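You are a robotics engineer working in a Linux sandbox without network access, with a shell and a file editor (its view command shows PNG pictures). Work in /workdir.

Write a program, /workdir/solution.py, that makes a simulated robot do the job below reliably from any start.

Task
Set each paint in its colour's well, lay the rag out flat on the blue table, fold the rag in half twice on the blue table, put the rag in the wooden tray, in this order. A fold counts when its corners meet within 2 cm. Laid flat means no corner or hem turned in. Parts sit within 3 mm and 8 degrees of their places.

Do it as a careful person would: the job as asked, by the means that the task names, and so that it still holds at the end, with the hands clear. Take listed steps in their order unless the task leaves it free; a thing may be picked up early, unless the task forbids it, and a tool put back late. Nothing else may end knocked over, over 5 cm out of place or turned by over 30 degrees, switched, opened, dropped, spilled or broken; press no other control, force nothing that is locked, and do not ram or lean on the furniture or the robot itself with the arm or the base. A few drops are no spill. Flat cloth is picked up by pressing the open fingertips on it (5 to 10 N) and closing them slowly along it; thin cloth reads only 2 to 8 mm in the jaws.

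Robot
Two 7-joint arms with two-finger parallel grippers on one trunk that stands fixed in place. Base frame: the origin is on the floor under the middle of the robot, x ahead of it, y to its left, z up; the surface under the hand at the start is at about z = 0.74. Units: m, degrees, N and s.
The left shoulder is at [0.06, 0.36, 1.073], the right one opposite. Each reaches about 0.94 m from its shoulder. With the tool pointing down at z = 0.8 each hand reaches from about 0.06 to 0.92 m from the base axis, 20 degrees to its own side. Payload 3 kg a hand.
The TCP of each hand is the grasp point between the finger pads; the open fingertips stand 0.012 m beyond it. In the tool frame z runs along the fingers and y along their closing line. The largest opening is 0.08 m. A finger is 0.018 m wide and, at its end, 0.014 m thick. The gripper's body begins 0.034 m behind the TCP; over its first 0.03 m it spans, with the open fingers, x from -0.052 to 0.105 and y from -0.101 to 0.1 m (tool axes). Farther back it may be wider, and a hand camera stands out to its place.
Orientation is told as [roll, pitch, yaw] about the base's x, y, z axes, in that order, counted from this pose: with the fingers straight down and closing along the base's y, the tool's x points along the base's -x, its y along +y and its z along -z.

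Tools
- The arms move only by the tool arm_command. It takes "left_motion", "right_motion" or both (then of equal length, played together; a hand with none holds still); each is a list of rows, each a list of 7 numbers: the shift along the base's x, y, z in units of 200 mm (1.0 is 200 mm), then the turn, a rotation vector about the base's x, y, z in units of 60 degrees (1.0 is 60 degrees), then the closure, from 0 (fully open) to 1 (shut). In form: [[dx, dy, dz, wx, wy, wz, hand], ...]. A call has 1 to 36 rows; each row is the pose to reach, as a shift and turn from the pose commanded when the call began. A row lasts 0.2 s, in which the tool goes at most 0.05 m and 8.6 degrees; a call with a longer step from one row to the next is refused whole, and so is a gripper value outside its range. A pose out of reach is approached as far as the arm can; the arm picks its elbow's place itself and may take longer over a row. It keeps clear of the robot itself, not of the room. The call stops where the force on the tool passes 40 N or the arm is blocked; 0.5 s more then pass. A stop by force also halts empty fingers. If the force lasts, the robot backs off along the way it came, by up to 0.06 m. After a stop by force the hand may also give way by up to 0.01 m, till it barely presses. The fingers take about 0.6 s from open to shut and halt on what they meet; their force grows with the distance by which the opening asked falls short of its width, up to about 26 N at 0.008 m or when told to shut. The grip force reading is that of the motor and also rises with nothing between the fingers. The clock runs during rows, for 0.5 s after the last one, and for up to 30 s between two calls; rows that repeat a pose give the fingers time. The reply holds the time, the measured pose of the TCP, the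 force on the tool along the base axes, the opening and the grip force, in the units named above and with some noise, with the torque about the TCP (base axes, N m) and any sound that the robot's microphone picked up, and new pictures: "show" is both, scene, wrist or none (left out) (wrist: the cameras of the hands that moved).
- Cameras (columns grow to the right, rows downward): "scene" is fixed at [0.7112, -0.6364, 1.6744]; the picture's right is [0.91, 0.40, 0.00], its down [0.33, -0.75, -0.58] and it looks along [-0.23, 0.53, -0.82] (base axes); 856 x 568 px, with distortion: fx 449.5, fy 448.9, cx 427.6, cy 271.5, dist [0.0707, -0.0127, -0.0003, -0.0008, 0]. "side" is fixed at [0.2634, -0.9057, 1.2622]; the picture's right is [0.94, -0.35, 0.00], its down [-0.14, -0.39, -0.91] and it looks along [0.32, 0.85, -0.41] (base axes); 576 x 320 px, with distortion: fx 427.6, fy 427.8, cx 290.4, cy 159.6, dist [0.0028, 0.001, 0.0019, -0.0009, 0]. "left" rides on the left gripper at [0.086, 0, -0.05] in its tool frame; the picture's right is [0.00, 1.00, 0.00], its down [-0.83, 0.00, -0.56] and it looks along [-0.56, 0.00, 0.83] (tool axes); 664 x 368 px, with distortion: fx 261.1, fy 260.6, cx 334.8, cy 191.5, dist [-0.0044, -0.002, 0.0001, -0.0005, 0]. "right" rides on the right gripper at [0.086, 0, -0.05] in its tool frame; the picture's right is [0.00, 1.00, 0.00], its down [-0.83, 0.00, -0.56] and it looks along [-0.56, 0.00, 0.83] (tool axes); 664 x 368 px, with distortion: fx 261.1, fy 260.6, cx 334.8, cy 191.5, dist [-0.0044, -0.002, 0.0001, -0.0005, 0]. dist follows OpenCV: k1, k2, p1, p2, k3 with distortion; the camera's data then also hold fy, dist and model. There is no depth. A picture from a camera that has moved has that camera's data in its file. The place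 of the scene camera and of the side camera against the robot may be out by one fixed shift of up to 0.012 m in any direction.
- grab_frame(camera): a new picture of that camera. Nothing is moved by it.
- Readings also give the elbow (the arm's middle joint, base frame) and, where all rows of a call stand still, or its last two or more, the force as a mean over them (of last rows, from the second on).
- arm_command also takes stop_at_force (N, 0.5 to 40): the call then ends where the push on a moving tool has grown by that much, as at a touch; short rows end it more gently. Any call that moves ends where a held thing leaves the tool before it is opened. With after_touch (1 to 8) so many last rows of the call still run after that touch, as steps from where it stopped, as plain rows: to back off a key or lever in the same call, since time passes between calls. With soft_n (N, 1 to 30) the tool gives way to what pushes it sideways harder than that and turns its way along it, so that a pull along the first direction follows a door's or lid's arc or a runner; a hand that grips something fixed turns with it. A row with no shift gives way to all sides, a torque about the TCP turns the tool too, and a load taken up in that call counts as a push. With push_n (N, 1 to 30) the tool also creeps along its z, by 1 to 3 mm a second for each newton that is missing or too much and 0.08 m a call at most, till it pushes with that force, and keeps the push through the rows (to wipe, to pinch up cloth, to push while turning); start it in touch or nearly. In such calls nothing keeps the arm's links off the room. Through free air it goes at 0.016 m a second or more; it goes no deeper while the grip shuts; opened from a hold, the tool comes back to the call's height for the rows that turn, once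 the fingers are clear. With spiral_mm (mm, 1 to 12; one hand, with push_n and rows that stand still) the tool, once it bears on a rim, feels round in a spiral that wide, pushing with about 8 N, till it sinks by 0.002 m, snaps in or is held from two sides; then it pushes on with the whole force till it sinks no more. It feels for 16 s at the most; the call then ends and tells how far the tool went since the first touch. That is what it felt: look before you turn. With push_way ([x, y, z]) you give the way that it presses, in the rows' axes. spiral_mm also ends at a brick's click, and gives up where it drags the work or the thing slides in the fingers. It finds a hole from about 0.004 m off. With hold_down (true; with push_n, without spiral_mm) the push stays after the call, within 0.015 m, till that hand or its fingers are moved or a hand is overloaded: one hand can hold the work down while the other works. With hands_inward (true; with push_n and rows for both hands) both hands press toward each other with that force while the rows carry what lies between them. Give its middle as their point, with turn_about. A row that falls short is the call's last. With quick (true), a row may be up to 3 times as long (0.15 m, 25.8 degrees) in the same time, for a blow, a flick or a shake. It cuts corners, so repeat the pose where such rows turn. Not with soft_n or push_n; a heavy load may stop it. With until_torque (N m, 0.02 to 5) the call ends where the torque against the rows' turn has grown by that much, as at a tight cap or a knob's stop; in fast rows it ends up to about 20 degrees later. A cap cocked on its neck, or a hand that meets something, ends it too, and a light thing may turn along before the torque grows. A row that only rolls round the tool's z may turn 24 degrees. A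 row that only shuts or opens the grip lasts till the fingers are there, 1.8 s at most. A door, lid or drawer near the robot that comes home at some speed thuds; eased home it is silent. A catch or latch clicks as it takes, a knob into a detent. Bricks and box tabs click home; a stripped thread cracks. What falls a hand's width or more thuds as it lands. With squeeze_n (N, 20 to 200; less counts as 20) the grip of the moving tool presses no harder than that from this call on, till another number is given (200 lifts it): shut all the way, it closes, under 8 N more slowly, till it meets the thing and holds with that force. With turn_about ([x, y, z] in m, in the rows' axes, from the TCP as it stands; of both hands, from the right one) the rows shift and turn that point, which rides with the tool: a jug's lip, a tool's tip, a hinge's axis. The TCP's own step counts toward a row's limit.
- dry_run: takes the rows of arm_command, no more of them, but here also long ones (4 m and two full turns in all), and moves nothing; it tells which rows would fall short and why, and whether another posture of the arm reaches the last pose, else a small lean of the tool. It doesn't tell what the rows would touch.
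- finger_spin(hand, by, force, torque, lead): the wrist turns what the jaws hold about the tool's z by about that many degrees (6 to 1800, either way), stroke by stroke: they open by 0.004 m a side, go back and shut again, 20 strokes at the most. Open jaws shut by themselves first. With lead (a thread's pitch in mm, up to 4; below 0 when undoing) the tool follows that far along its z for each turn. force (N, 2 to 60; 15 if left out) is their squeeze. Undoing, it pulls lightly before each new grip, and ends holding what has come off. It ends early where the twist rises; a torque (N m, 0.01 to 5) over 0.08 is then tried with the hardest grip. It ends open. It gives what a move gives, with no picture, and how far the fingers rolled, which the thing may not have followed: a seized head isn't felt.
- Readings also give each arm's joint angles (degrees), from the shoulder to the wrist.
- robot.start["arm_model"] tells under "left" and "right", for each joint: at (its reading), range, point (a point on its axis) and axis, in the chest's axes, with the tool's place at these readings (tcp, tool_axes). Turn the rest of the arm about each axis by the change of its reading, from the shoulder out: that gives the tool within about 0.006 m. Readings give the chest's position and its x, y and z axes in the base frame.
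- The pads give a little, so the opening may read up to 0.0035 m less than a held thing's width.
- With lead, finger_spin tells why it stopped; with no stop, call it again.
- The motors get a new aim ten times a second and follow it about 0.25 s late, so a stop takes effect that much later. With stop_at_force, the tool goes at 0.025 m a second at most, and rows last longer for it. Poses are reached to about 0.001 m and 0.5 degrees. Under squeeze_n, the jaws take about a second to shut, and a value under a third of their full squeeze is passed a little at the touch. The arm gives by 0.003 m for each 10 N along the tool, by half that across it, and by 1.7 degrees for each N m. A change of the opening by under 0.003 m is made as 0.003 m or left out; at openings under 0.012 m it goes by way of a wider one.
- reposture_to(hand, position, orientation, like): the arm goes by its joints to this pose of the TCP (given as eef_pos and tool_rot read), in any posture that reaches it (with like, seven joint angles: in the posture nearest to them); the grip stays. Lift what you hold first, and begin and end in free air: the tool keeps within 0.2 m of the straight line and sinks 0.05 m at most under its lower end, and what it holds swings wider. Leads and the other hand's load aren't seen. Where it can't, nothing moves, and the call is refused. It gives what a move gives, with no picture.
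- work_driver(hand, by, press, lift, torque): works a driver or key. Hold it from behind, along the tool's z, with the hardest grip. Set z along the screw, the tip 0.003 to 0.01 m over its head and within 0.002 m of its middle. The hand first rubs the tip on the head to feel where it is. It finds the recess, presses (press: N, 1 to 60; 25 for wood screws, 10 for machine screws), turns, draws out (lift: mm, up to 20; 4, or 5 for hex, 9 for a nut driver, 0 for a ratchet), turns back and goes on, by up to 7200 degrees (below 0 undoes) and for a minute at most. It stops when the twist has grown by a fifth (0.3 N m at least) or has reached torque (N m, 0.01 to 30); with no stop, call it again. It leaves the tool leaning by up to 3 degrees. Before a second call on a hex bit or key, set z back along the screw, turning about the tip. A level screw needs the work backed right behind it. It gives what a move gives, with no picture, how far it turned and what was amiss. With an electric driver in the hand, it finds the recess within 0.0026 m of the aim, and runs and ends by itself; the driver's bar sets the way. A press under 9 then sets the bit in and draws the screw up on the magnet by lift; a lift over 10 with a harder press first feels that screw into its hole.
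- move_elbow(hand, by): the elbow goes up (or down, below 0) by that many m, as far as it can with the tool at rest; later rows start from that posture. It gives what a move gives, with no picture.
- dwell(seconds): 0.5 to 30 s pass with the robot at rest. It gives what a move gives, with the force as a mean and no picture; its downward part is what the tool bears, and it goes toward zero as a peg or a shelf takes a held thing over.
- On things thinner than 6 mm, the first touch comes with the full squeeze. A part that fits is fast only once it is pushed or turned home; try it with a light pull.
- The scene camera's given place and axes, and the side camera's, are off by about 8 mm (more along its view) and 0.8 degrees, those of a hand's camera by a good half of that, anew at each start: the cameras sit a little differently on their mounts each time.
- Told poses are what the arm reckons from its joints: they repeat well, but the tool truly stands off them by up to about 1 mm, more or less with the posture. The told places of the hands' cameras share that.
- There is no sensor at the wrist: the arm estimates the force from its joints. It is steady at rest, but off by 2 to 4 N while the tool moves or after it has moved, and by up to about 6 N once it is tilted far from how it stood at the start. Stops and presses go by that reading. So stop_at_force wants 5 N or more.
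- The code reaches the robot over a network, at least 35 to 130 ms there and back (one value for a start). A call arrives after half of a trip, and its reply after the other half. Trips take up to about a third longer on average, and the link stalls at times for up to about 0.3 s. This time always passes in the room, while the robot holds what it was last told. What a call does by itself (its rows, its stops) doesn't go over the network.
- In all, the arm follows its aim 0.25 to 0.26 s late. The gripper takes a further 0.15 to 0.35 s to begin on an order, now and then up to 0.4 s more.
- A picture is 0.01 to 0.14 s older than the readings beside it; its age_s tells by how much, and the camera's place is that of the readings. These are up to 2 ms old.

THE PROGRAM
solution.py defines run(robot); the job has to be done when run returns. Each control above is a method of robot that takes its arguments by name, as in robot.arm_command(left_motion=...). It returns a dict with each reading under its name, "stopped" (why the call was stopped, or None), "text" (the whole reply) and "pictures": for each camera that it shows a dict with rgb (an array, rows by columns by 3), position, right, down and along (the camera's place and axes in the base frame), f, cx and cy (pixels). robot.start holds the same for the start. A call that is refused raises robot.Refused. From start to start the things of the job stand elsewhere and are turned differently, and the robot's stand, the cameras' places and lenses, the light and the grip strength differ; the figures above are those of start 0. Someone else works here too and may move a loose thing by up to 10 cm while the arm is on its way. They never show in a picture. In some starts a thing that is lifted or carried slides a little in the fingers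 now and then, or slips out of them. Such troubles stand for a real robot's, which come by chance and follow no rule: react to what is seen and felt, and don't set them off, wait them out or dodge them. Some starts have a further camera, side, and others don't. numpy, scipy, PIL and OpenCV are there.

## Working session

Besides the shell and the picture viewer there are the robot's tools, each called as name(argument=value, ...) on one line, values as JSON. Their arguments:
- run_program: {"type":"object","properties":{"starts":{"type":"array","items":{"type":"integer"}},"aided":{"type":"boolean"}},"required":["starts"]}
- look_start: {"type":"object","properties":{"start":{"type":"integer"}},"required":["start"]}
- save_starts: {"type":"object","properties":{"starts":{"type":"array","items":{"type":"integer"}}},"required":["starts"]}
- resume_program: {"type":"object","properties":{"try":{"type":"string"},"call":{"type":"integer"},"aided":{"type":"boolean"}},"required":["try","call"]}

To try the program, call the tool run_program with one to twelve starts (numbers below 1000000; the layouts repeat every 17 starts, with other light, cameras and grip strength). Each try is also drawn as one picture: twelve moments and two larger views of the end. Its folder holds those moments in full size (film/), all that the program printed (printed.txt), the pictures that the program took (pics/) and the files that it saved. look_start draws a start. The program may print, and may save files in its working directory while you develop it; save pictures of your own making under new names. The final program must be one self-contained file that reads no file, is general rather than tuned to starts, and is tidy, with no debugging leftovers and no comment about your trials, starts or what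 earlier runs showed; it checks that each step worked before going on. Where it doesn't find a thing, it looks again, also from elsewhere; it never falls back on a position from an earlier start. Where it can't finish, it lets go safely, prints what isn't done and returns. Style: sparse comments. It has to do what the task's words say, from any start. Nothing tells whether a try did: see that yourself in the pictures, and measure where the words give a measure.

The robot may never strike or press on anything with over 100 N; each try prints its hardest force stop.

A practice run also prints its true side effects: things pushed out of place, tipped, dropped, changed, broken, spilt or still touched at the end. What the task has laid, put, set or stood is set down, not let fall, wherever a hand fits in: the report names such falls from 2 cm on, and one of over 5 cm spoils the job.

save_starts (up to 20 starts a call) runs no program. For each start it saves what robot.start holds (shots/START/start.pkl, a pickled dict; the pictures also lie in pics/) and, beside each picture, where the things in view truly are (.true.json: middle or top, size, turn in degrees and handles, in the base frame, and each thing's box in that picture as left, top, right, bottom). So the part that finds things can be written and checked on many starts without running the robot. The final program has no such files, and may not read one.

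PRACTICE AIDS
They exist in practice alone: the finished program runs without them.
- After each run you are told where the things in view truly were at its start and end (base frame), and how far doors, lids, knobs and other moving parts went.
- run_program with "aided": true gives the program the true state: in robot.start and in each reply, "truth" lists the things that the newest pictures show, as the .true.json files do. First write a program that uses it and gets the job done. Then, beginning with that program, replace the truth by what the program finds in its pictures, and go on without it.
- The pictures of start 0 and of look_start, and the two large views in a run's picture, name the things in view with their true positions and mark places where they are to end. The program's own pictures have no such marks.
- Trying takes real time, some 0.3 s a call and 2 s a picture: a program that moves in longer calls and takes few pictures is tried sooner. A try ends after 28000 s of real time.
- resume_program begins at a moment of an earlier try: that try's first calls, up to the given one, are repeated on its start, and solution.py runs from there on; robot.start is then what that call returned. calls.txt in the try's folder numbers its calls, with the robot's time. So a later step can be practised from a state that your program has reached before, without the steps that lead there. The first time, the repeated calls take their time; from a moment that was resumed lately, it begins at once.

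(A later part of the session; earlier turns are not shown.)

```bash
cd /workdir && cat src/core.py src/see.py src/table.py src/main.py
```

```text
"""Sets the paints in their wells, lays the rag flat, folds it twice and puts it in the wooden tray."""
import itertools

import cv2
import numpy as np
from scipy.optimize import least_squares
from scipy.spatial.transform import Rotation

cv2.setNumThreads(1)

HANDS = ('left', 'right')
SIDE = {'left': 1, 'right': -1}
SHOULDER = {'left': np.array([0.06, 0.36, 1.073]), 'right': np.array([0.06, -0.36, 1.073])}
CAMERA_MOUNT = np.array([0.086, 0.0, -0.05])
CAMERA_PITCH = 34.0
SIGHT = np.array([-0.47, 0.0, 0.88])
TABLE_Z = 0.74
OPEN = 0.08
FINGERTIP = 0.012
FINGER_HULL = [(x, y, z) for x in (-0.012, 0.012) for y, z in ((-0.002, 0.014), (0.018, 0.014), (0.034, -0.05), (-0.002, -0.05))]
FULL_STRETCH = 0.703
ASIDE = np.array([0.45, 0.42])
ORDINARY_POSTURE = [-5, -15, 0, 145, 0, 50, -60]


class Trouble(Exception):
    """A step can't be done."""


def way(angle):
    return np.array([np.cos(np.radians(angle)), np.sin(np.radians(angle))])


def frame(angle):
    return np.array([way(angle), way(angle + 90)])


def bearing(v):
    return float(np.degrees(np.arctan2(v[1], v[0])))


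def unit(v):
    return v / max(np.linalg.norm(v), 1e-9)


def wrap(angle, period=360.0):
    return (angle + period / 2) % period - period / 2


def at(xy, z):
    return np.array([xy[0], xy[1], z])


def facing(yaw, pitch=0.0, roll=0.0):
    """Tool axes. The fingers close across the yaw; the camera is on the side opposite to it."""
    return Rotation.from_euler('xyz', [roll, pitch, yaw], degrees=True).as_matrix() @ np.diag([-1.0, 1.0, -1.0])


def tipped(axes, toward, angle):
    """The axes with the fingers swung toward a bearing."""
    return Rotation.from_rotvec(at(way(toward - 90), 0) * angle, degrees=True).as_matrix() @ axes


def stretch(hand, point, axes):
    """Distance from the shoulder to the wrist."""
    z = axes[:, 2]
    d = point - 0.207 * z - SHOULDER[hand]
    return np.linalg.norm(d - 0.088 * unit(d - (d @ z) * z))


def within_reach(hand, point, axes):
    """The axes, swung outward no more than the reach demands."""
    out = bearing(point - SHOULDER[hand])
    leaning = axes
    for angle in np.arange(0.5, 45, 0.5):
        if stretch(hand, point, leaning) < FULL_STRETCH:
            break
        leaning = tipped(axes, out, angle)
    return leaning


def free_yaw(hand, point):
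    """The yaw at the middle of the wrist's range."""
    return bearing(point[:2] - SHOULDER[hand][:2]) + (45 if hand == 'right' else -45)


def yaw_margin(hand, point, yaw):
    """Degrees left to the wrist's stop."""
    return 164 - abs(wrap(yaw - free_yaw(hand, point)))


def angle_between(a, b):
    return np.degrees(np.arccos(np.clip((np.trace(a @ b.T) - 1) / 2, -1, 1)))


def between(hand, start, goal, count):
    """Poses on the way to a goal, turning the way round that the wrist can go."""
    def numbers(point, axes, opening):
        roll, pitch, yaw = Rotation.from_matrix(axes @ facing(0)).as_euler('xyz', degrees=True)
        middle = free_yaw(hand, point)
        return np.r_[point, middle + wrap(yaw - middle), pitch, roll, opening]
    a, b = numbers(*start), numbers(*goal)
    steps = [a + (b - a) * (i + 1) / count for i in range(count)]
    return [(s[:3], within_reach(hand, s[:3], facing(*s[3:6])), s[6]) for s in steps]


class Rig:
    """The two arms, moved through way points (position, axes, opening); None keeps a value."""

    def __init__(self, robot):
        self.robot = robot
        self.reply = robot.start
        self.opening = {h: OPEN for h in HANDS}
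        self.camera_error = {h: np.zeros(6) for h in HANDS}

    def place(self, hand):
        return np.array(self.reply[hand + '_eef_pos'], float)

    def axes(self, hand):
        roll, pitch, yaw = self.reply[hand + '_tool_rot']
        return facing(yaw, pitch, roll)

    def gap(self, hand):
        return self.reply[hand + '_finger_gap']

    def rows(self, paths, step, count):
        now = {h: (self.place(h), self.axes(h), self.opening[h]) for h in paths}
        rows = {h: [] for h in paths}
        for points in zip(*paths.values()):
            goal = {h: [old if new is None else new for new, old in zip(point, now[h])] for h, point in zip(paths, points)}
            n = max([count] + [int(np.ceil(np.linalg.norm(goal[h][0] - now[h][0]) / step)) for h in paths])
            for _ in range(8):
                part = {h: between(h, now[h], goal[h], n) for h in paths}
                turn = max(angle_between(a[1], b[1]) for h in paths for a, b in zip([now[h]] + part[h], part[h]))
                if turn < 8.3:
                    break
                n = max(n + 1, int(n * min(turn / 8.3, 2)))
            for h in paths:
                rows[h] += part[h]
                now[h] = part[h][-1]
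        return rows

    def motion(self, hand, poses):
        here, axes = self.place(hand), self.axes(hand)
        return [np.r_[(p - here) / 0.2, Rotation.from_matrix(a @ axes.T).as_rotvec(degrees=True) / 60,
                      np.clip(1 - opening / OPEN, 0, 1)].tolist() for p, a, opening in poses]

    def move(self, step=0.045, count=1, rest=0, **options):
        """Returns whether all rows ran."""
        paths = {h: options.pop(h) for h in HANDS if h in options}
        rows = self.rows({h: p if isinstance(p, list) else [p] for h, p in paths.items()}, step, count)
        rows = {h: r + r[-1:] * rest for h, r in rows.items()}
        total = len(next(iter(rows.values())))
        size = int(np.ceil(total / np.ceil(total / 36)))
        for first in range(0, total, size):
            motion = {h + '_motion': self.motion(h, r[first:first + size]) for h, r in rows.items()}
            self.opening.update({h: r[first:first + size][-1][2] for h, r in rows.items()})
            self.reply = self.robot.arm_command(**motion, **options)
            if self.reply['stopped'] or 'out of reach' in self.reply['text']:
                return False
        return True

    def shift(self, hands, by, opening=None, **options):
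        return self.move(**{h: (self.place(h) + by, None, opening) for h in hands}, **options)

    def grip(self, hands, opening, **options):
        return self.move(**{h: (None, None, opening) for h in hands}, **options)

    def raise_elbow(self, hand):
        try:
            self.reply = self.robot.move_elbow(hand=hand, by=0.2)
        except self.robot.Refused:
            pass

    def reposture(self, hand, point, axes, like):
        turn = Rotation.from_matrix(axes @ facing(0)).as_euler('xyz', degrees=True)
        try:
            self.reply = self.robot.reposture_to(hand=hand, position=point.tolist(), orientation=turn.tolist(), like=like)
        except self.robot.Refused:
            pass

    def view(self, hand):
        view = View(self.robot.grab_frame(camera=hand)['pictures'][hand], self.camera_error[hand])
        for side in (1, -1):
            finger = [(x, side * (self.gap(hand) / 2 + y), z) for x, y, z in FINGER_HULL]
            view.hide(self.place(hand) + finger @ self.axes(hand).T)
        return view

    def look(self, hand, spot, height, yaw, forward=0.0, opening=OPEN):
        """A picture of a spot on the table; the camera looks down and some degrees forward."""
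        spot = np.asarray(spot)
        for lean in range(45):
            axes = tipped(facing(yaw, CAMERA_PITCH - forward), bearing(spot - SHOULDER[hand][:2]), lean)
            sight = axes @ SIGHT
            point = at(spot, TABLE_Z) + sight * height / sight[2] - axes @ CAMERA_MOUNT
            if stretch(hand, point, axes) < FULL_STRETCH:
                break
        self.travel(hand, point, axes, opening)
        return self.view(hand)

    def travel(self, hand, point, axes, opening=None, over=0.84):
        """To a pose, keeping above a height on the way."""
        here = self.place(hand)
        path = [(point, axes, opening)]
        if here[2] < over - 0.005:
            path.insert(0, (at(here, over), None, None))
        if point[2] < over - 0.005:
            path.insert(-1, (at(point, over), axes, opening))
        return self.move(**{hand: path}, rest=1)

    def stand_aside(self, hand):
        point = at(ASIDE * [1, SIDE[hand]], 1.0)
        if np.linalg.norm(self.place(hand) - point) > 0.02:
            self.travel(hand, point, facing(-60 * SIDE[hand]))

    def holds(self, hands):
        return all(self.gap(hand) > self.opening[hand] + 0.001 for hand in hands)

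    def clear_away(self):
        """Sets down what the hands hold, opens them and takes them up in the ordinary posture."""
        for hand in HANDS:
            if self.holds([hand]) and self.place(hand)[2] > 0.79:
                self.move(**{hand: (at(self.place(hand), 0.76), None, None)}, stop_at_force=6)
        for hand in HANDS:
            self.grip([hand], min(max(self.gap(hand) + 0.014, 0.04), OPEN), rest=2)
            self.move(**{hand: (at(self.place(hand), max(self.place(hand)[2], 0.9)), None, None)}, step=0.025)
        for hand in HANDS:
            self.reposture(hand, at(ASIDE * [1, SIDE[hand]], 1.0), facing(-60 * SIDE[hand]), ORDINARY_POSTURE)


class View:
    """A picture with its camera's geometry; error is the camera's shift and turn on its mount."""

    def __init__(self, picture, error=np.zeros(6)):
        self.picture = picture
        self.rgb = np.asarray(picture['rgb'])
        told = np.array([picture['right'], picture['down'], picture['along']], float).T
        told = Rotation.from_matrix(told).as_matrix()
        self.origin = np.array(picture['position'], float) + told @ error[:3]
        self.axes = told @ Rotation.from_rotvec(error[3:]).as_matrix()
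        self.focal = np.array([picture['f'], picture.get('fy', picture['f'])])
        self.centre = np.array([picture['cx'], picture['cy']])
        self.dist = np.array(picture.get('dist', np.zeros(5)), float)
        self.clear = np.ones(self.rgb.shape[:2], np.uint8)

    def distort(self, q):
        k1, k2, p1, p2, k3 = self.dist[:5]
        x, y = q[..., 0], q[..., 1]
        r = np.minimum(x * x + y * y, 4.0)
        return np.stack([x * k + 2 * p1 * x * y + p2 * (r + 2 * x * x),
                         y * k + p1 * (r + 2 * y * y) + 2 * p2 * x * y], -1)

    def pixel(self, points):
        c = (points - self.origin) @ self.axes
        return self.distort(c[..., :2] / np.maximum(c[..., 2:], 1e-4)) * self.focal + self.centre

    def hide(self, points):
        cv2.fillConvexPoly(self.clear, cv2.convexHull(np.round(self.pixel(points)).astype(np.int32)), 0)

    def ray(self, pixels):
        seen = (np.asarray(pixels, float) - self.centre) / self.focal
        q = seen
        for _ in range(6):
            q = q + seen - self.distort(q)
        return np.concatenate([q, np.ones_like(q[..., :1])], -1) @ self.axes.T

    def ground(self, pixels, z):
        ray = self.ray(pixels)
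        return (self.origin + ray * (z - self.origin[2]) / np.minimum(ray[..., 2:], -1e-3))[..., :2]

    def plan(self, grid, z, image=None):
        """The picture as seen from above on a level grid, and where the grid is in view."""
        pixels = self.pixel(np.concatenate([grid, np.full_like(grid[..., :1], z)], -1))
        inside = np.all((pixels >= 0) & (pixels <= np.array(self.rgb.shape[1::-1]) - 1), -1)
        pixels = np.clip(pixels, -10, 5000).astype(np.float32)
        return cv2.remap(self.rgb if image is None else image, pixels, None, cv2.INTER_LINEAR), inside


def make_grid(centre, half, cell, angle=0.0):
    """Points of a square grid; rows run along the angle and columns to its left."""
    a, b = (np.arange(-h, h + cell / 2, cell) for h in np.broadcast_to(half, 2))
    return centre + a[:, None, None] * way(angle) + b[None, :, None] * way(angle + 90)


def hue_saturation(rgb):
    hsv = cv2.cvtColor(np.asarray(rgb, np.float32) / 255, cv2.COLOR_RGB2HSV)
    return hsv[..., 0], hsv[..., 1], hsv[..., 2]


RAG_SIZE = 0.32
RAG_Z = 0.742
TRAY_SIZE = 0.24
RIM_Z = 0.77
CELL = 0.001


def disc(size):
    return cv2.getStructuringElement(cv2.MORPH_ELLIPSE, (size, size))


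def opened(mask, size):
    return cv2.morphologyEx(mask.astype(np.uint8), cv2.MORPH_OPEN, disc(size)) > 0


def grown(mask, size):
    return cv2.dilate(mask.astype(np.uint8), disc(size)) > 0


def main_part(mask, marks=None):
    """The connected part of a mask that holds the most marks."""
    labels = cv2.connectedComponents(mask.astype(np.uint8), connectivity=4)[1]
    votes = np.bincount(labels[mask if marks is None else mask & marks], minlength=1)
    return mask & (labels == votes.argmax()) & (votes.max() > 150)


def large_parts(mask, area):
    _, labels, stats, _ = cv2.connectedComponentsWithStats(mask.astype(np.uint8))
    return mask & (stats[:, cv2.CC_STAT_AREA] * CELL ** 2 > area)[labels]


def extreme(points, toward):
    """The tip of a corner; blur has taken a little off it."""
    reach = points @ way(toward)
    return points[reach > reach.max() - 0.0007].mean(0) + 0.001 * way(toward)


class Outline:
    """The border of a region on the table."""

    def __init__(self, points):
        self.points = points
        moments = cv2.moments(points.astype(np.float32) * 1000)
        self.area = moments['m00'] * 1e-6
        self.middle = np.array([moments['m10'], moments['m01']]) / moments['m00'] / 1000

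    def corner(self, toward):
        return extreme(self.points, toward)

    def corners(self, angle=0.0):
        """Near left, near right, far right and far left, looking along a bearing."""
        return np.array([self.corner(angle + turn) for turn in (135, -135, -45, 45)])

    def heading(self, near):
        """The bearing of the sides, the one nearest to a given one."""
        return near + wrap(cv2.minAreaRect(self.points.astype(np.float32))[2] - near, 90)

    def size(self, angle):
        return np.ptp(self.points @ frame(angle).T, axis=0)


class Plan:
    """A picture as seen from above, with its colours taken against the blue of the table."""

    def __init__(self, view, z):
        hue, saturation, _ = hue_saturation(view.rgb)
        bluish = view.rgb[(np.abs(hue - 212) < 22) & (saturation > 0.08) & (view.clear > 0)]
        self.grid = make_grid(view.ground(view.centre, z), (0.4, 0.55), CELL)
        rgb, inside = view.plan(self.grid, z, view.rgb.astype(np.float32))
        self.seen = inside & (view.plan(self.grid, z, view.clear * 255)[0] > 250)
        red, green, self.blue = np.moveaxis(rgb / (np.median(bluish, 0) if len(bluish) else 255), -1, 0)
        coolness, greenness = self.blue / (red + 1e-3), green / (red + 1e-3)
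        warm = (coolness < 0.8) | (rgb[..., 0] > 248)
        self.table = large_parts(opened(self.seen & ~warm & (coolness > 0.88) & (self.blue > 0.3), 5), 0.008)
        top = np.zeros(self.seen.shape, np.uint8)
        if self.table.any():
            cv2.fillConvexPoly(top, cv2.convexHull(cv2.findNonZero(self.table.astype(np.uint8))), 1)
        things = self.seen & warm & (top > 0) & (red > 0.5)
        self.wood = opened(things & (coolness < 0.52) & (greenness > 0.56), 9)
        self.stripes = things & (greenness > 1.45 * coolness) & (greenness < 0.5) & (red > 0.8)
        self.pale = things & (red > 0.75)

    def outline(self, mask):
        """None unless the region is wholly in view."""
        if not mask.any() or (grown(mask, 7) & ~self.seen).any():
            return None
        border = max(cv2.findContours(mask.astype(np.uint8), cv2.RETR_EXTERNAL, cv2.CHAIN_APPROX_NONE)[0], key=len)
        return Outline(self.grid[border[:, 0, 1], border[:, 0, 0]])

    def rag(self, others=()):
        """Where the striped cloth lies, apart from wood and from the outlines of other things."""
        cloth = (self.pale & ~grown(self.wood, 3)).astype(np.uint8)
        for points in others:
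            cv2.fillConvexPoly(cloth, np.round((points - self.grid[0, 0]) / CELL).astype(np.int32)[:, ::-1].copy(), 0)
        return (cloth > 0) & grown(main_part(large_parts(opened(cloth, 9), 0.004), self.stripes), 7)

    def tray(self):
        """The tray's middle and the bearing of a side."""
        points = self.grid[main_part(grown(self.wood, 15)) & self.wood]
        if len(points) < 4000:
            return None
        middle, size, angle = cv2.minAreaRect(points.astype(np.float32))
        return (np.array(middle), angle) if np.abs(np.array(size) - TRAY_SIZE).max() < 0.016 else None

    def table_limit(self, axis):
        """The least x or y of the table top, if that edge is in view."""
        table, seen, blue = (np.moveaxis(a, axis, 0) for a in (self.table, self.seen, self.blue))
        lines = np.flatnonzero(table.any(0))
        first = table[:, lines].argmax(0)
        good = (first > 12) & (first < len(table) - 12) & seen[first - 12, lines]
        if good.sum() < 100:
            return None
        row = int(np.percentile(first[good], 30))
        lines = lines[good & (np.abs(first - row) < 6)]
        rise = np.maximum(np.diff(np.median(blue[row - 8:row + 9, lines], 1)), 0) ** 2
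        return self.grid[0, 0, axis] + CELL * (row - 7.5 + (rise @ np.arange(16) / rise.sum() if rise.any() else 7.5))


STEPS = ('set the paints in their wells', 'lay the rag flat', 'fold the rag twice', 'put the rag in the wooden tray')


def attempt(rig, work):
    try:
        work()
    except (Trouble, rig.robot.Refused) as trouble:
        print('Stopped:', trouble)
        log('TROUBLE', trouble)
        rig.clear_away()
        return False
    return True


def run(robot):
    rig, done = Rig(robot), []
    painter, folder = Painter(rig), Folder(rig)
    rig.stand_aside('right')
    if attempt(rig, painter.set_all):
        done.append(STEPS[0])
        attempt(rig, lambda: folder.fold_and_stow(painter.palette, done))
    if folder.tray and not attempt(rig, lambda: folder.tray.slide(*folder.tray.home)):
        print("Not done: the wooden tray isn't back in its place")
    for hand in HANDS:
        rig.stand_aside(hand)
    missing = [step for step in STEPS if step not in done]
    print('Not done: ' + ', '.join(missing) if missing else 'Done')
```

```bash
cd /workdir && cat src/patch.py src/paints.py; echo ------; cat dev/spy.py dev/hook.py dev/r3.py; echo -----; cat dev/res.py dev/sm.sh dev/sheet.py
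```

```text
COLOURS = {'red': (357, 14, 0.42), 'yellow': (47, 13, 0.45), 'green': (130, 38, 0.25),
           'blue': (231, 14, 0.45), 'purple': (274, 25, 0.33)}
PAN_TOP = 0.7585
PATCH = {'pan': (PAN_TOP, 0.0405, 0.0245), 'swatch': (0.7445, 0.0275, 0.0145)}


def rectangle(points, cell):
    """Middle, bearing, length, width and fullness of a region given by its grid points."""
    spread, axes = np.linalg.eigh(np.cov(points.T))
    width, length = np.sqrt(12 * np.maximum(spread, 1e-12))
    return points.mean(0), bearing(axes[:, 1]), length, width, len(points) * cell ** 2 / (length * width)


def measure_patch(view, share, pixel, z):
    cell = 0.0003
    grid = make_grid(view.ground(pixel, z), 0.036, cell)
    plan, inside = view.plan(grid, z, share)
    labels = cv2.connectedComponents(((plan > 0.5) & inside).astype(np.uint8))[1]
    region = labels == labels[len(labels) // 2, len(labels) // 2]
    if not labels[region][0] or region.sum() < 200:
        return None
    return rectangle(grid[region], cell)


def find_patches(view, slack=0.0):
    """The paints and the palette's swatches that are wholly in view: {(kind, colour): (middle, bearing, ...)}."""
    rgb = view.rgb.astype(np.float32)
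    chroma = rgb - rgb.mean(-1, keepdims=True)
    hue, saturation, value = hue_saturation(cv2.GaussianBlur(rgb, (0, 0), 0.8))
    found, misfit = {}, {}
    for colour, (middle, reach, least) in COLOURS.items():
        mask = (np.abs(wrap(hue - middle)) < reach) & (saturation > least) & (value > 0.12)
        count, labels, stats, centres = cv2.connectedComponentsWithStats(mask.astype(np.uint8))
        for i in range(1, count):
            x, y, w, h, area = stats[i]
            if area < 25 or min(x, y, rgb.shape[1] - x - w, rgb.shape[0] - y - h) < 2 or area < 0.35 * w * h:
                continue
            tint = np.median(chroma[labels == i], 0)
            share = chroma @ (tint / (tint @ tint))
            share /= np.maximum(cv2.dilate(cv2.medianBlur(share, 3), np.ones((7, 7), np.uint8)), 0.4)
            share *= cv2.dilate((labels == i).astype(np.uint8), np.ones((5, 5), np.uint8))
            for kind, (z, length, width) in PATCH.items():
                shape = measure_patch(view, share, centres[i], z)
                if shape is None:
                    continue
                off = max(abs(shape[2] - length) - slack * length, abs(shape[3] - width) - slack * width)
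                if off < 0.002 and shape[4] > 0.95 and off < misfit.get((kind, colour), 1):
                    found[kind, colour], misfit[kind, colour] = shape, off
    return found


def calibrate(views):
    """The error of a hand camera's mount that makes its views agree on the patches, and what is left."""
    sights = [{k: v.pixel(at(f[0], PATCH[k[0]][0])) for k, f in find_patches(v, 0.15).items()} for v in views]
    keys = [k for k in itertools.product(PATCH, COLOURS) if sum(k in s for s in sights) > 1]

    def misses(error):
        righted = [View(v.picture, error) for v in views]
        out = []
        for k in keys:
            places = np.array([v.ground(s[k], PATCH[k[0]][0]) for v, s in zip(righted, sights) if k in s])
            out += list((places - places.mean(0)).ravel() / 0.0003)
        return np.r_[out, error / np.repeat([0.008, 0.012], 3)]
    fit = least_squares(misses, np.zeros(6), x_scale=0.005, loss='soft_l1')
    return fit.x, 0.0003 * np.percentile(np.abs(fit.fun), 90) if len(fit.fun) > 30 else np.inf


WELL_OFFSET = 0.0386
PAN_LENGTH = 0.044
PAN_GRIP_Z = 0.7642
PAN_CARRY_Z = 0.787
SEARCH_SPOTS = np.array([[0.57, 0.45], [0.70, 0.60], [0.45, 0.35], [0.70, 0.20], [0.45, 0.70], [0.57, 0.0]])


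def easy_yaw(hand, spot, angle):
    """Of the two yaws along a line, the one that leaves the wrist more room."""
    return free_yaw(hand, spot) + wrap(angle - free_yaw(hand, spot), 180)


class Palette:
    """The row of swatches; the wells lie to the left of its bearing."""

    def __init__(self, view, patches):
        spots = np.array([patches['swatch', c][0] for c in COLOURS])
        self.middle, self.angle = rectangle(spots, 1)[:2]
        white = [view.plan(make_grid(self.middle + side * 0.04 * way(self.angle + 90), (0.1, 0.024), 0.002, self.angle),
                           TABLE_Z)[0].min(-1).mean() for side in (1, -1)]
        self.angle += 180 * (white[1] > white[0])
        self.along = dict(zip(COLOURS, (spots - self.middle) @ way(self.angle)))

    def swatch(self, colour):
        return self.middle + self.along[colour] * way(self.angle)

    def well(self, colour):
        return self.swatch(colour) + WELL_OFFSET * way(self.angle + 90)

    def border(self):
        return self.middle + [(0.116, 0.073), (0.116, -0.019), (-0.116, -0.019), (-0.116, 0.073)] @ frame(self.angle)

    def update(self, patches):
        """Keeps a known place unless most swatches are in view or it has clearly moved."""
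        seen = [c for c in COLOURS if ('swatch', c) in patches]
        if not seen:
            return False
        spots = np.array([patches['swatch', c][0] for c in seen])
        if len(seen) < 4 and min(np.linalg.norm(s - self.swatch(c)) for s, c in zip(spots, seen)) < 0.003:
            return True
        along = np.array([self.along[c] for c in seen])
        if len(seen) > 1:
            self.angle = bearing((along - along.mean()) @ spots)
        else:
            self.angle += wrap(patches['swatch', seen[0]][1] - self.angle, 180)
        self.middle = spots.mean(0) - along.mean() * way(self.angle)
        return True


class Painter:
    """Sets the paints in their wells with the left hand."""

    def __init__(self, rig):
        self.rig = rig
        self.palette = None
        self.pans = {}

    def note(self, view):
        patches = find_patches(view, 0.05)
        self.pans.update({c: patches['pan', c] for c in COLOURS if ('pan', c) in patches})
        if self.palette:
            self.palette.update(patches)
        return patches

    def calibrate(self):
        rig = self.rig
        for spot in SEARCH_SPOTS:
            view = rig.look('left', spot, 0.45, 0, 8)
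            patches = find_patches(view, 0.15)
            if len(patches) < 2:
                continue
            middle = np.mean([p[0] for p in patches.values()], 0)
            views = [view, rig.look('left', middle, 0.28, 60)]
            patches.update(find_patches(views[-1], 0.15))
            groups = [[p[0] for k, p in patches.items() if k[0] == kind] for kind in PATCH]
            if not all(groups):
                continue
            pans, swatches = (np.mean(g, 0) for g in groups)
            views += [rig.look('left', *where) for where in (
                (swatches, 0.17, 0), (pans, 0.13, 0, 34), ((pans + swatches) / 2, 0.26, -90))]
            error, left = calibrate(views)
            log('calib', error, left)
            if left > 0.0012:
                continue
            rig.camera_error['left'] = error
            for view in (View(v.picture, error) for v in views[1:]):
                patches = self.note(view)
                if all(('swatch', c) in patches for c in COLOURS):
                    self.palette = Palette(view, patches)
            if self.palette:
                return
        raise Trouble("the paints and the palette weren't found")

    def search(self, key, spot):
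        """Looks for a patch, first round where it was last seen."""
        views = [(spot, 0.28, 0, 10), (self.palette.middle, 0.28, -90), (spot, 0.3, -70)]
        for where in views + [(s, 0.4, 0) for s in SEARCH_SPOTS]:
            if key in self.note(self.rig.look('left', *where)):
                return
        raise Trouble(f"the {key[1]} {key[0]} wasn't found")

    def find_well(self, colour):
        for _ in range(4):
            spot = self.palette.middle
            patches = self.note(self.rig.look('left', spot, 0.18, easy_yaw('left', spot, self.palette.angle + 90)))
            if sum(kind == 'swatch' for kind, _ in patches) < 3:
                self.search(('swatch', colour), spot)
            elif np.linalg.norm(self.palette.middle - spot) < 0.02:
                return

    def plan(self, colour):
        """Yaws at the paint and at its well, and the least pitch with which the hand gets to both."""
        (spot, angle), well = self.pans[colour][:2], self.palette.well(colour)
        options = []
        for take, put in itertools.product((angle + 90, angle - 90), (self.palette.angle, self.palette.angle + 180)):
            ends = ((spot, take), (well, put))
            margin = min(yaw_margin('left', p, yaw) for p, yaw in ends)
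            for pitch in range(-14, 30, 2):
                if all(stretch('left', at(p, PAN_GRIP_Z - 0.004), facing(yaw, pitch)) < FULL_STRETCH for p, yaw in ends):
                    options.append((20 * abs(pitch) + 0.2 * abs(wrap(take - put)) - min(margin, 90) + 900 * (margin < 8),
                                    take, put, pitch))
        if not options:
            raise Trouble(f'the {colour} paint or its well is out of reach')
        return min(options)[1:]

    def take(self, colour):
        """Returns the yaw and pitch for the well once the paint is in the hand."""
        rig, key = self.rig, ('pan', colour)
        for _ in range(5):
            aim = self.pans[colour][0]
            if key not in self.note(rig.look('left', aim, 0.17, self.plan(colour)[0], opening=0.062)):
                self.search(key, aim)
                continue
            spot, (take, put, pitch) = self.pans[colour][0], self.plan(colour)
            if np.linalg.norm(spot - aim) > 0.03:
                continue
            rig.travel('left', at(spot, 0.79), facing(take, pitch), over=0.79)
            again = find_patches(rig.view('left'), 0.15).get(key)
            log('pan', colour, self.pans[colour], again, take, put, pitch)
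            if again and np.linalg.norm(again[0] - spot) < 0.005:
                break
        else:
            return None
        if rig.move(left=(at(spot, PAN_GRIP_Z + abs(pitch) * 0.00015), facing(take, pitch), None), stop_at_force=8):
            rig.grip(['left'], 0.047)
            rig.grip(['left'], 0.03, rest=2, squeeze_n=26)
            if abs(rig.gap('left') - PAN_LENGTH) < 0.004:
                return put, pitch
        self.let_go()
        return None

    def let_go(self):
        self.rig.grip(['left'], 0.056, rest=1)
        self.rig.move(left=(at(self.rig.place('left'), 0.8), None, None))

    def put(self, colour, yaw, pitch):
        """Carries the paint low, so that it has no way to fall, and presses it home."""
        rig, palette = self.rig, self.palette
        source, source_axes = rig.place('left'), rig.axes('left')
        rig.move(left=(at(source, PAN_CARRY_Z), None, None), step=0.015)
        for _ in range(4):
            aim = palette.well(colour)
            yaw += wrap(palette.angle - yaw, 180)
            axes = facing(yaw, pitch)
            if rig.gap('left') > 0.036:
                rig.move(left=(at(aim, PAN_CARRY_Z), axes, None), step=0.03, rest=1)
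            if rig.gap('left') < 0.036:
                self.pans[colour] = ((source[:2] + rig.place('left')[:2]) / 2, yaw + 90)
                return self.let_go()
            patches = find_patches(rig.view('left'))
            swatches = [np.linalg.norm(p[0] - palette.swatch(c)) for (kind, c), p in patches.items() if kind == 'swatch']
            log('over', np.round(swatches, 4))
            if swatches and min(swatches) < 0.003:
                break
            if not palette.update(patches):
                rig.move(left=(at(source, PAN_CARRY_Z), source_axes, None), step=0.03)
                rig.move(left=(source, None, None), stop_at_force=6)
                return self.let_go()
        rig.move(left=(at(aim, source[2] - 0.001), axes, None), stop_at_force=6)
        log('touch', rig.place('left')[2] - source[2], rig.place('left')[:2] - aim)
        for feel in ({}, {'spiral_mm': 2}):
            if rig.place('left')[2] > source[2] + 0.0025 and rig.gap('left') > 0.036:
                rig.grip(['left'], None, rest=4, push_n=9, push_way=[0, 0, -1], **feel)
            log('seat', rig.place('left')[2] - source[2], rig.place('left')[:2] - aim)
        self.let_go()

    def unset(self):
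        """The colours that don't sit down in their wells, as views from several sides tell."""
        palette, sights, seated = self.palette, {c: [] for c in COLOURS}, {}
        self.find_well('red')
        middle = palette.middle + 0.025 * way(palette.angle + 90)
        for side, forward, turn in ((0.075, 0, 90), (-0.075, 0, 90), (0, 30, 90), (0, 25, 0), (0, -15, 90)):
            yaw = easy_yaw('left', middle, palette.angle + turn)
            view = self.rig.look('left', middle + side * way(yaw + 90), 0.19, yaw, forward)
            for (kind, c), (spot, angle, *_) in self.note(view).items():
                if kind == 'pan' and c not in seated:
                    sights[c].append(np.r_[spot, (view.origin[:2] - spot) / (view.origin[2] - PAN_TOP)])
                    spots, slopes = np.hsplit(np.array(sights[c]) - np.mean(sights[c], 0), 2)
                    if (slopes ** 2).sum() > 0.12:
                        rise = -(spots * slopes).sum() / (slopes ** 2).sum()
                        off = np.mean(sights[c], 0) @ np.r_[np.eye(2), rise * np.eye(2)] - palette.well(c)
                        log('check', c, np.round(off * 1000, 1), round(rise * 1000, 1), round(wrap(angle - palette.angle - 90, 180), 1))
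                        seated[c] = (np.linalg.norm(off) < 0.0025 and rise < 0.002
                                     and abs(wrap(angle - palette.angle - 90, 180)) < 5)
            if len(seated) == len(COLOURS):
                break
        return [c for c in COLOURS if not seated.get(c)]

    def set_all(self):
        self.calibrate()
        todo = list(COLOURS)
        for _ in range(4):
            for colour in todo:
                self.find_well(colour)
                if colour not in self.pans:
                    self.search(('pan', colour), self.palette.middle)
                hold = self.take(colour)
                if hold:
                    self.put(colour, *hold)
            todo = self.unset()
            if not todo:
                return
        raise Trouble('not in their wells: ' + ', '.join(todo))
------


import os as _os, time as _time, json as _json
_LOG = open('log.txt', 'w')
def log(*a): print(*a, file=_LOG, flush=True)
np.set_printoptions(precision=4, suppress=True, linewidth=200)
_T0 = _time.time(); LIMIT = 3000
class Spy:
    def __init__(s, r):
        s.r = r; s.start = r.start; s.Refused = r.Refused; s.n = 0; s.truth = r.start.get('truth'); s.last = r.start
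    def __getattr__(s, name):
        f = getattr(s.r, name)
        def call(**k):
            t0 = _time.time()
            if t0 - _T0 > LIMIT: raise SystemError('time')
            r = f(**k); s.n += name != 'dry_run'
            if r.get('truth'): s.truth = r['truth']
            if name == 'dry_run': return r
            if name == 'grab_frame':
                log(f"#{s.n} pic {k['camera']}")
                if r.get('truth'): _json.dump(r['truth'], open(f'truth_{s.n}.json', 'w'))
                return r
            s.last = r
            hs = [h for h in ('left', 'right') if h + '_motion' in k or k.get('hand') == h]
            o = ' '.join(f'{a}={v}' for a, v in k.items() if not a.endswith('_motion'))
            log(f"#{s.n} t={r.get('time')} ({_time.time()-t0:.0f}s) {name if name!='arm_command' else len(k[hs[0]+'_motion'])} {o}")
            for h in hs: log(f"    {h[0]} {r[h+'_eef_pos']} {r[h+'_tool_rot']} F={r[h+'_contact_force']} gap={r[h+'_finger_gap']} gf={r[h+'_grasp_force']} q={[round(x) for x in r[h+'_joint angles']]}")
            if r.get('stopped'): log('    STOP', r['stopped'])
            for l in r['text'].split('\n'):
                if l and not l.startswith(('left_', 'right_', 'time', 'chest', 'stopped in', 'stops so far')) and 'joints allow' not in l: log('    TEXT', l)
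            return r
        return call
    def thing(s, name): return [t for t in s.truth if t['name'] == name]
def variant(tag):
    for i in range(100):
        try: _os.mkdir(f'/tmp/var_{tag}_{i}'); return i
        except FileExistsError: pass

START = int(_os.getcwd().split('start')[-1])
import sys as _sys
def I(a): return np.round(np.asarray(a, float) * 1000).astype(int)
def UV(spy, name, o=(0, 0), fresh=False):
    if not spy.truth: return
    if fresh: spy.grab_frame(camera='scene')
    t = spy.thing('rag')
    if not t or 'own_corners' not in t[0]: return
    t = t[0]; c = np.array(t['own_corners']); d = c[:, :2] - o; D = lambda i, j: int(1000 * np.linalg.norm(c[i] - c[j]))
    log('UV', name, 'u', I(d[:, 0]), 'v', I(d[:, 1]), 'z', I(c[:, 2] - 0.74), 'max', max(D(i, j) for i in range(4) for j in range(4)), 'top', round(t['top_z'] * 1000 - 740), 'open', t['lies_open'])
    return c
def _wrap(cls, name, after):
    f = getattr(cls, name)
    def g(s, *a, **k):
        who = _sys._getframe(1).f_code.co_name; log('>>', name, 'from', who); r = f(s, *a, **k); after(s, r, who); return r
    setattr(cls, name, g)
_view = Rig.view
def _v(s, h): s.last_view = _view(s, h); return s.last_view
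Rig.view = _v
_N = {}
def _tag(who): _N[who] = _N.get(who, 0) + 1; return f'{who}{_N[who]}'
def _shot(view, name, middle, z, points=None):
    g = make_grid(middle, 0.21, 0.001); im = view.plan(g, z)[0][..., ::-1].copy()
    if points is not None: cv2.polylines(im, [np.round((points - g[0, 0]) / 0.001).astype(np.int32)[:, ::-1].copy()], True, (0, 255, 0))
    cv2.imwrite(f't_{name}.png', im[::-1, ::-1])
def _look(s, rag, who):
    n = _tag(who); _shot(s.rig.last_view, n, rag.middle, RAG_Z, rag.points); c = rag.corners(); a = rag.heading(0)
    log('SEE', n, 'u', I(c[:, 0] - s.edge), 'v', I(c[:, 1]), 'size', I(rag.size(a)), 'angle', round(a, 1), 'area', round(rag.area / 0.1024, 3)); UV(s.rig.robot, n, (s.edge, 0))
_wrap(Folder, 'look', _look)
def _scoop(s, r, who):
    n = _tag('shut_' + who); log('N', n, r, s.rig.gap('left'), s.rig.gap('right')); UV(s.rig.robot, n, (s.edge, 0), True)
_wrap(Folder, 'scoop', _scoop)
for _n in ('first_fold', 'second_fold', 'lay_flat', 'take_square', 'lay_in_tray', 'turn_over'): _wrap(Folder, _n, lambda s, r, who, n=_n: log('N', n, r))
def _tray(s, r, who):
    n = _tag('tray'); _shot(s.rig.last_view, n, s.tray.middle, 0.748); log('N in_tray', r, s.rag and I(s.rag.size(s.rag.heading(0)))); UV(s.rig.robot, n, s.tray.middle)
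_wrap(Folder, 'in_tray', _tray)
def _find(s, r, who):
    t = s.rig.robot.truth and s.rig.robot.thing('wooden tray')
    log('TRAY', I(s.middle), round(s.angle), t and (I(s.middle - t[0]['centre'][:2]), round(wrap(s.angle - t[0]['yaw'], 90), 1)))
_wrap(Tray, 'find', _find)
_follow = Folder.follow
def _f(s, poses, **k):
    r = _follow(s, poses, **k); who = _sys._getframe(1).f_code.co_name
    if PICS and k.get('rest') and who == 'scoop':
        n = _tag(who)
        for h in poses[0]: cv2.imwrite(f'v_{n}_{h[0]}.png', _view(s.rig, h).rgb[..., ::-1])
    return r
Folder.follow = _f; PICS = True

_run = run
def go(robot, paints=True):
    if not paints: Painter.set_all = Painter.calibrate
    spy = Spy(robot)
    try: _run(spy)
    except Exception:
        import traceback; log('TROUBLE', traceback.format_exc())
    log('N time', spy.last['time'], spy.n, round(_time.time() - _T0))

def run(robot):
    global LEFT_INSETS, CORNER_OVERHANG, RISE
    if START % 17 == 6:
        i, CORNER_OVERHANG, RISE = {6: (0.035, 0.031, 1), 23: (0.035, 0.026, 1), 40: (0.05, 0.026, 1), 57: (0.035, 0.031, 0), 74: (0.035, 0.026, 0), 91: (0.025, 0.031, 1)}[START]; LEFT_INSETS = (i, 0.06, 0.045); log('VAR', i, CORNER_OVERHANG, RISE)
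    go(robot, START % 17 != 6)
-----
from ld import *
import re
def nums(l,k): return np.array(re.search(k+r' \[(.*?)\]',l)[1].split(),float)
def rel(l,ref=3):
    P=np.array([nums(l,' u'),nums(l,' v'),nums(l,' z')]).T; return P
f=lambda a:','.join('%d'%x for x in a)
for d in runs(int(sys.argv[1])):
    L=open(d+'/log.txt').read().split('\n'); o=[str(sno(d))]; last=''; uv=''; ck=[]; np_=0
    for l in L:
        if l.startswith('VAR'): o.append('<'+l[4:]+'>')
        if l.startswith('N table'): o.append('e'+l.split()[2])
        if l.startswith('UV'): uv=l
        if l.startswith('N shut') and ' False ' in l: o.append('MISS:'+l.split()[1][5:])
        if l.startswith('N low') and l!='N low 42': o.append('s'+l.split()[2])
        if l.startswith('N first_fold') and uv: P=rel(uv); o.append('F1 '+f(P[0]-P[3])+' '+f(P[1]-P[2])+('' if 'True' in l else ' NO'))
        if l.startswith('N second_fold') and uv: P=rel(uv); o.append('| F2 '+' '.join(f(P[i]-P[3]) for i in range(3))+' ='+uv.split('max ')[1].split()[0]+('' if 'True' in l else ' NO'))
        if l.startswith('N in_tray'): last=l
        elif l.startswith('UV tray'):
            P=rel(l); P[:,:2]=P[:,:2]@np.array([[1,-1],[1,1]])/-2**.5; o.append('| T '+' '.join(f(P[i]-P[3]) for i in range(3))+' ='+l.split('max ')[1].split()[0]+('' if 'True' in last else ' NO '+last[10:]))
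        if re.search(r'STOP.*(40 N|block|left the)|TEXT.*reach.*\(row',l): o.append('{'+re.sub(r'\(the readings.*|stopped in | hand out of reach, approached as far as the arm can:|the force on the tool passed its limit at ','',l.strip())[:90]+'}')
        if l.startswith(('TROUBLE','  File')) or re.match('[A-Za-z]*Error',l): o.append('!! '+l[:120])
        if l.startswith('check'): ck.append(l)
        if l.startswith('pan '): np_+=1
        if l.startswith('N table') and ck: o.insert(1,f'P{np_}/{len(ck)}')
        if l.startswith('N time'): o.append('t%d/%s'%(float(l.split()[2]),l.split()[4]))
    print(' '.join(o))
#!/bin/bash
# sm.sh run regex [starts regex]
for d in $(ls -d /workdir/runs/$(printf %03d $1)_start* | sort -t t -k3 -n | grep -E "start(${3:-.*})\$"); do echo "== ${d##*start} $(grep -h '^VAR' $d/log.txt | sed 's/VAR//' | tr '\n' '|' | cut -c1-80)"; grep -E "^($2)|STOP.*block|TEXT.*reach.*\(row|^TROUBLE|STOP.*40 N|^[A-Za-z]*Error" $d/log.txt | sed -E 's/^(UV|N) //; s/  */ /g; s/\[ /[/g; s/ open [0-9.]+//; s/ hand out of reach, approached as far as the arm can://; s/0\.0([0-9]{3})/\1/g; s/stopped in //; s/the force on the tool passed its limit at //; s/\(the readings.*stop\)//; s/; the commanded.*//' | cut -c1-130; done
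from ld import *
n=int(sys.argv[1]); sc=float(sys.argv[2]); names=sys.argv[3].split(','); sel=[int(a) for a in sys.argv[5:]]; mode=sys.argv[4] if len(sys.argv)>4 else 'h'
ds=[d for d in runs(n) if not sel or sno(d) in sel]
def get(d,nm):
    im=cv2.imread(f'{d}/{nm}.png')
    if im is None: return np.zeros((10,10,3),np.uint8)
    if nm.startswith('v_'): im=im[60:330,150:520]
    im=cv2.resize(im,None,fx=sc,fy=sc,interpolation=cv2.INTER_AREA); cv2.putText(im,f'{sno(d)} {nm[2:]}',(3,12),0,.4,(0,255,255),1); return im
if mode=='h': tile([get(d,nm) for nm in names for d in ds],len(ds))
elif mode=='v': tile([get(d,nm) for d in ds for nm in names],len(names))
else: tile([get(d,nm) for d in ds for nm in names],int(mode))
```

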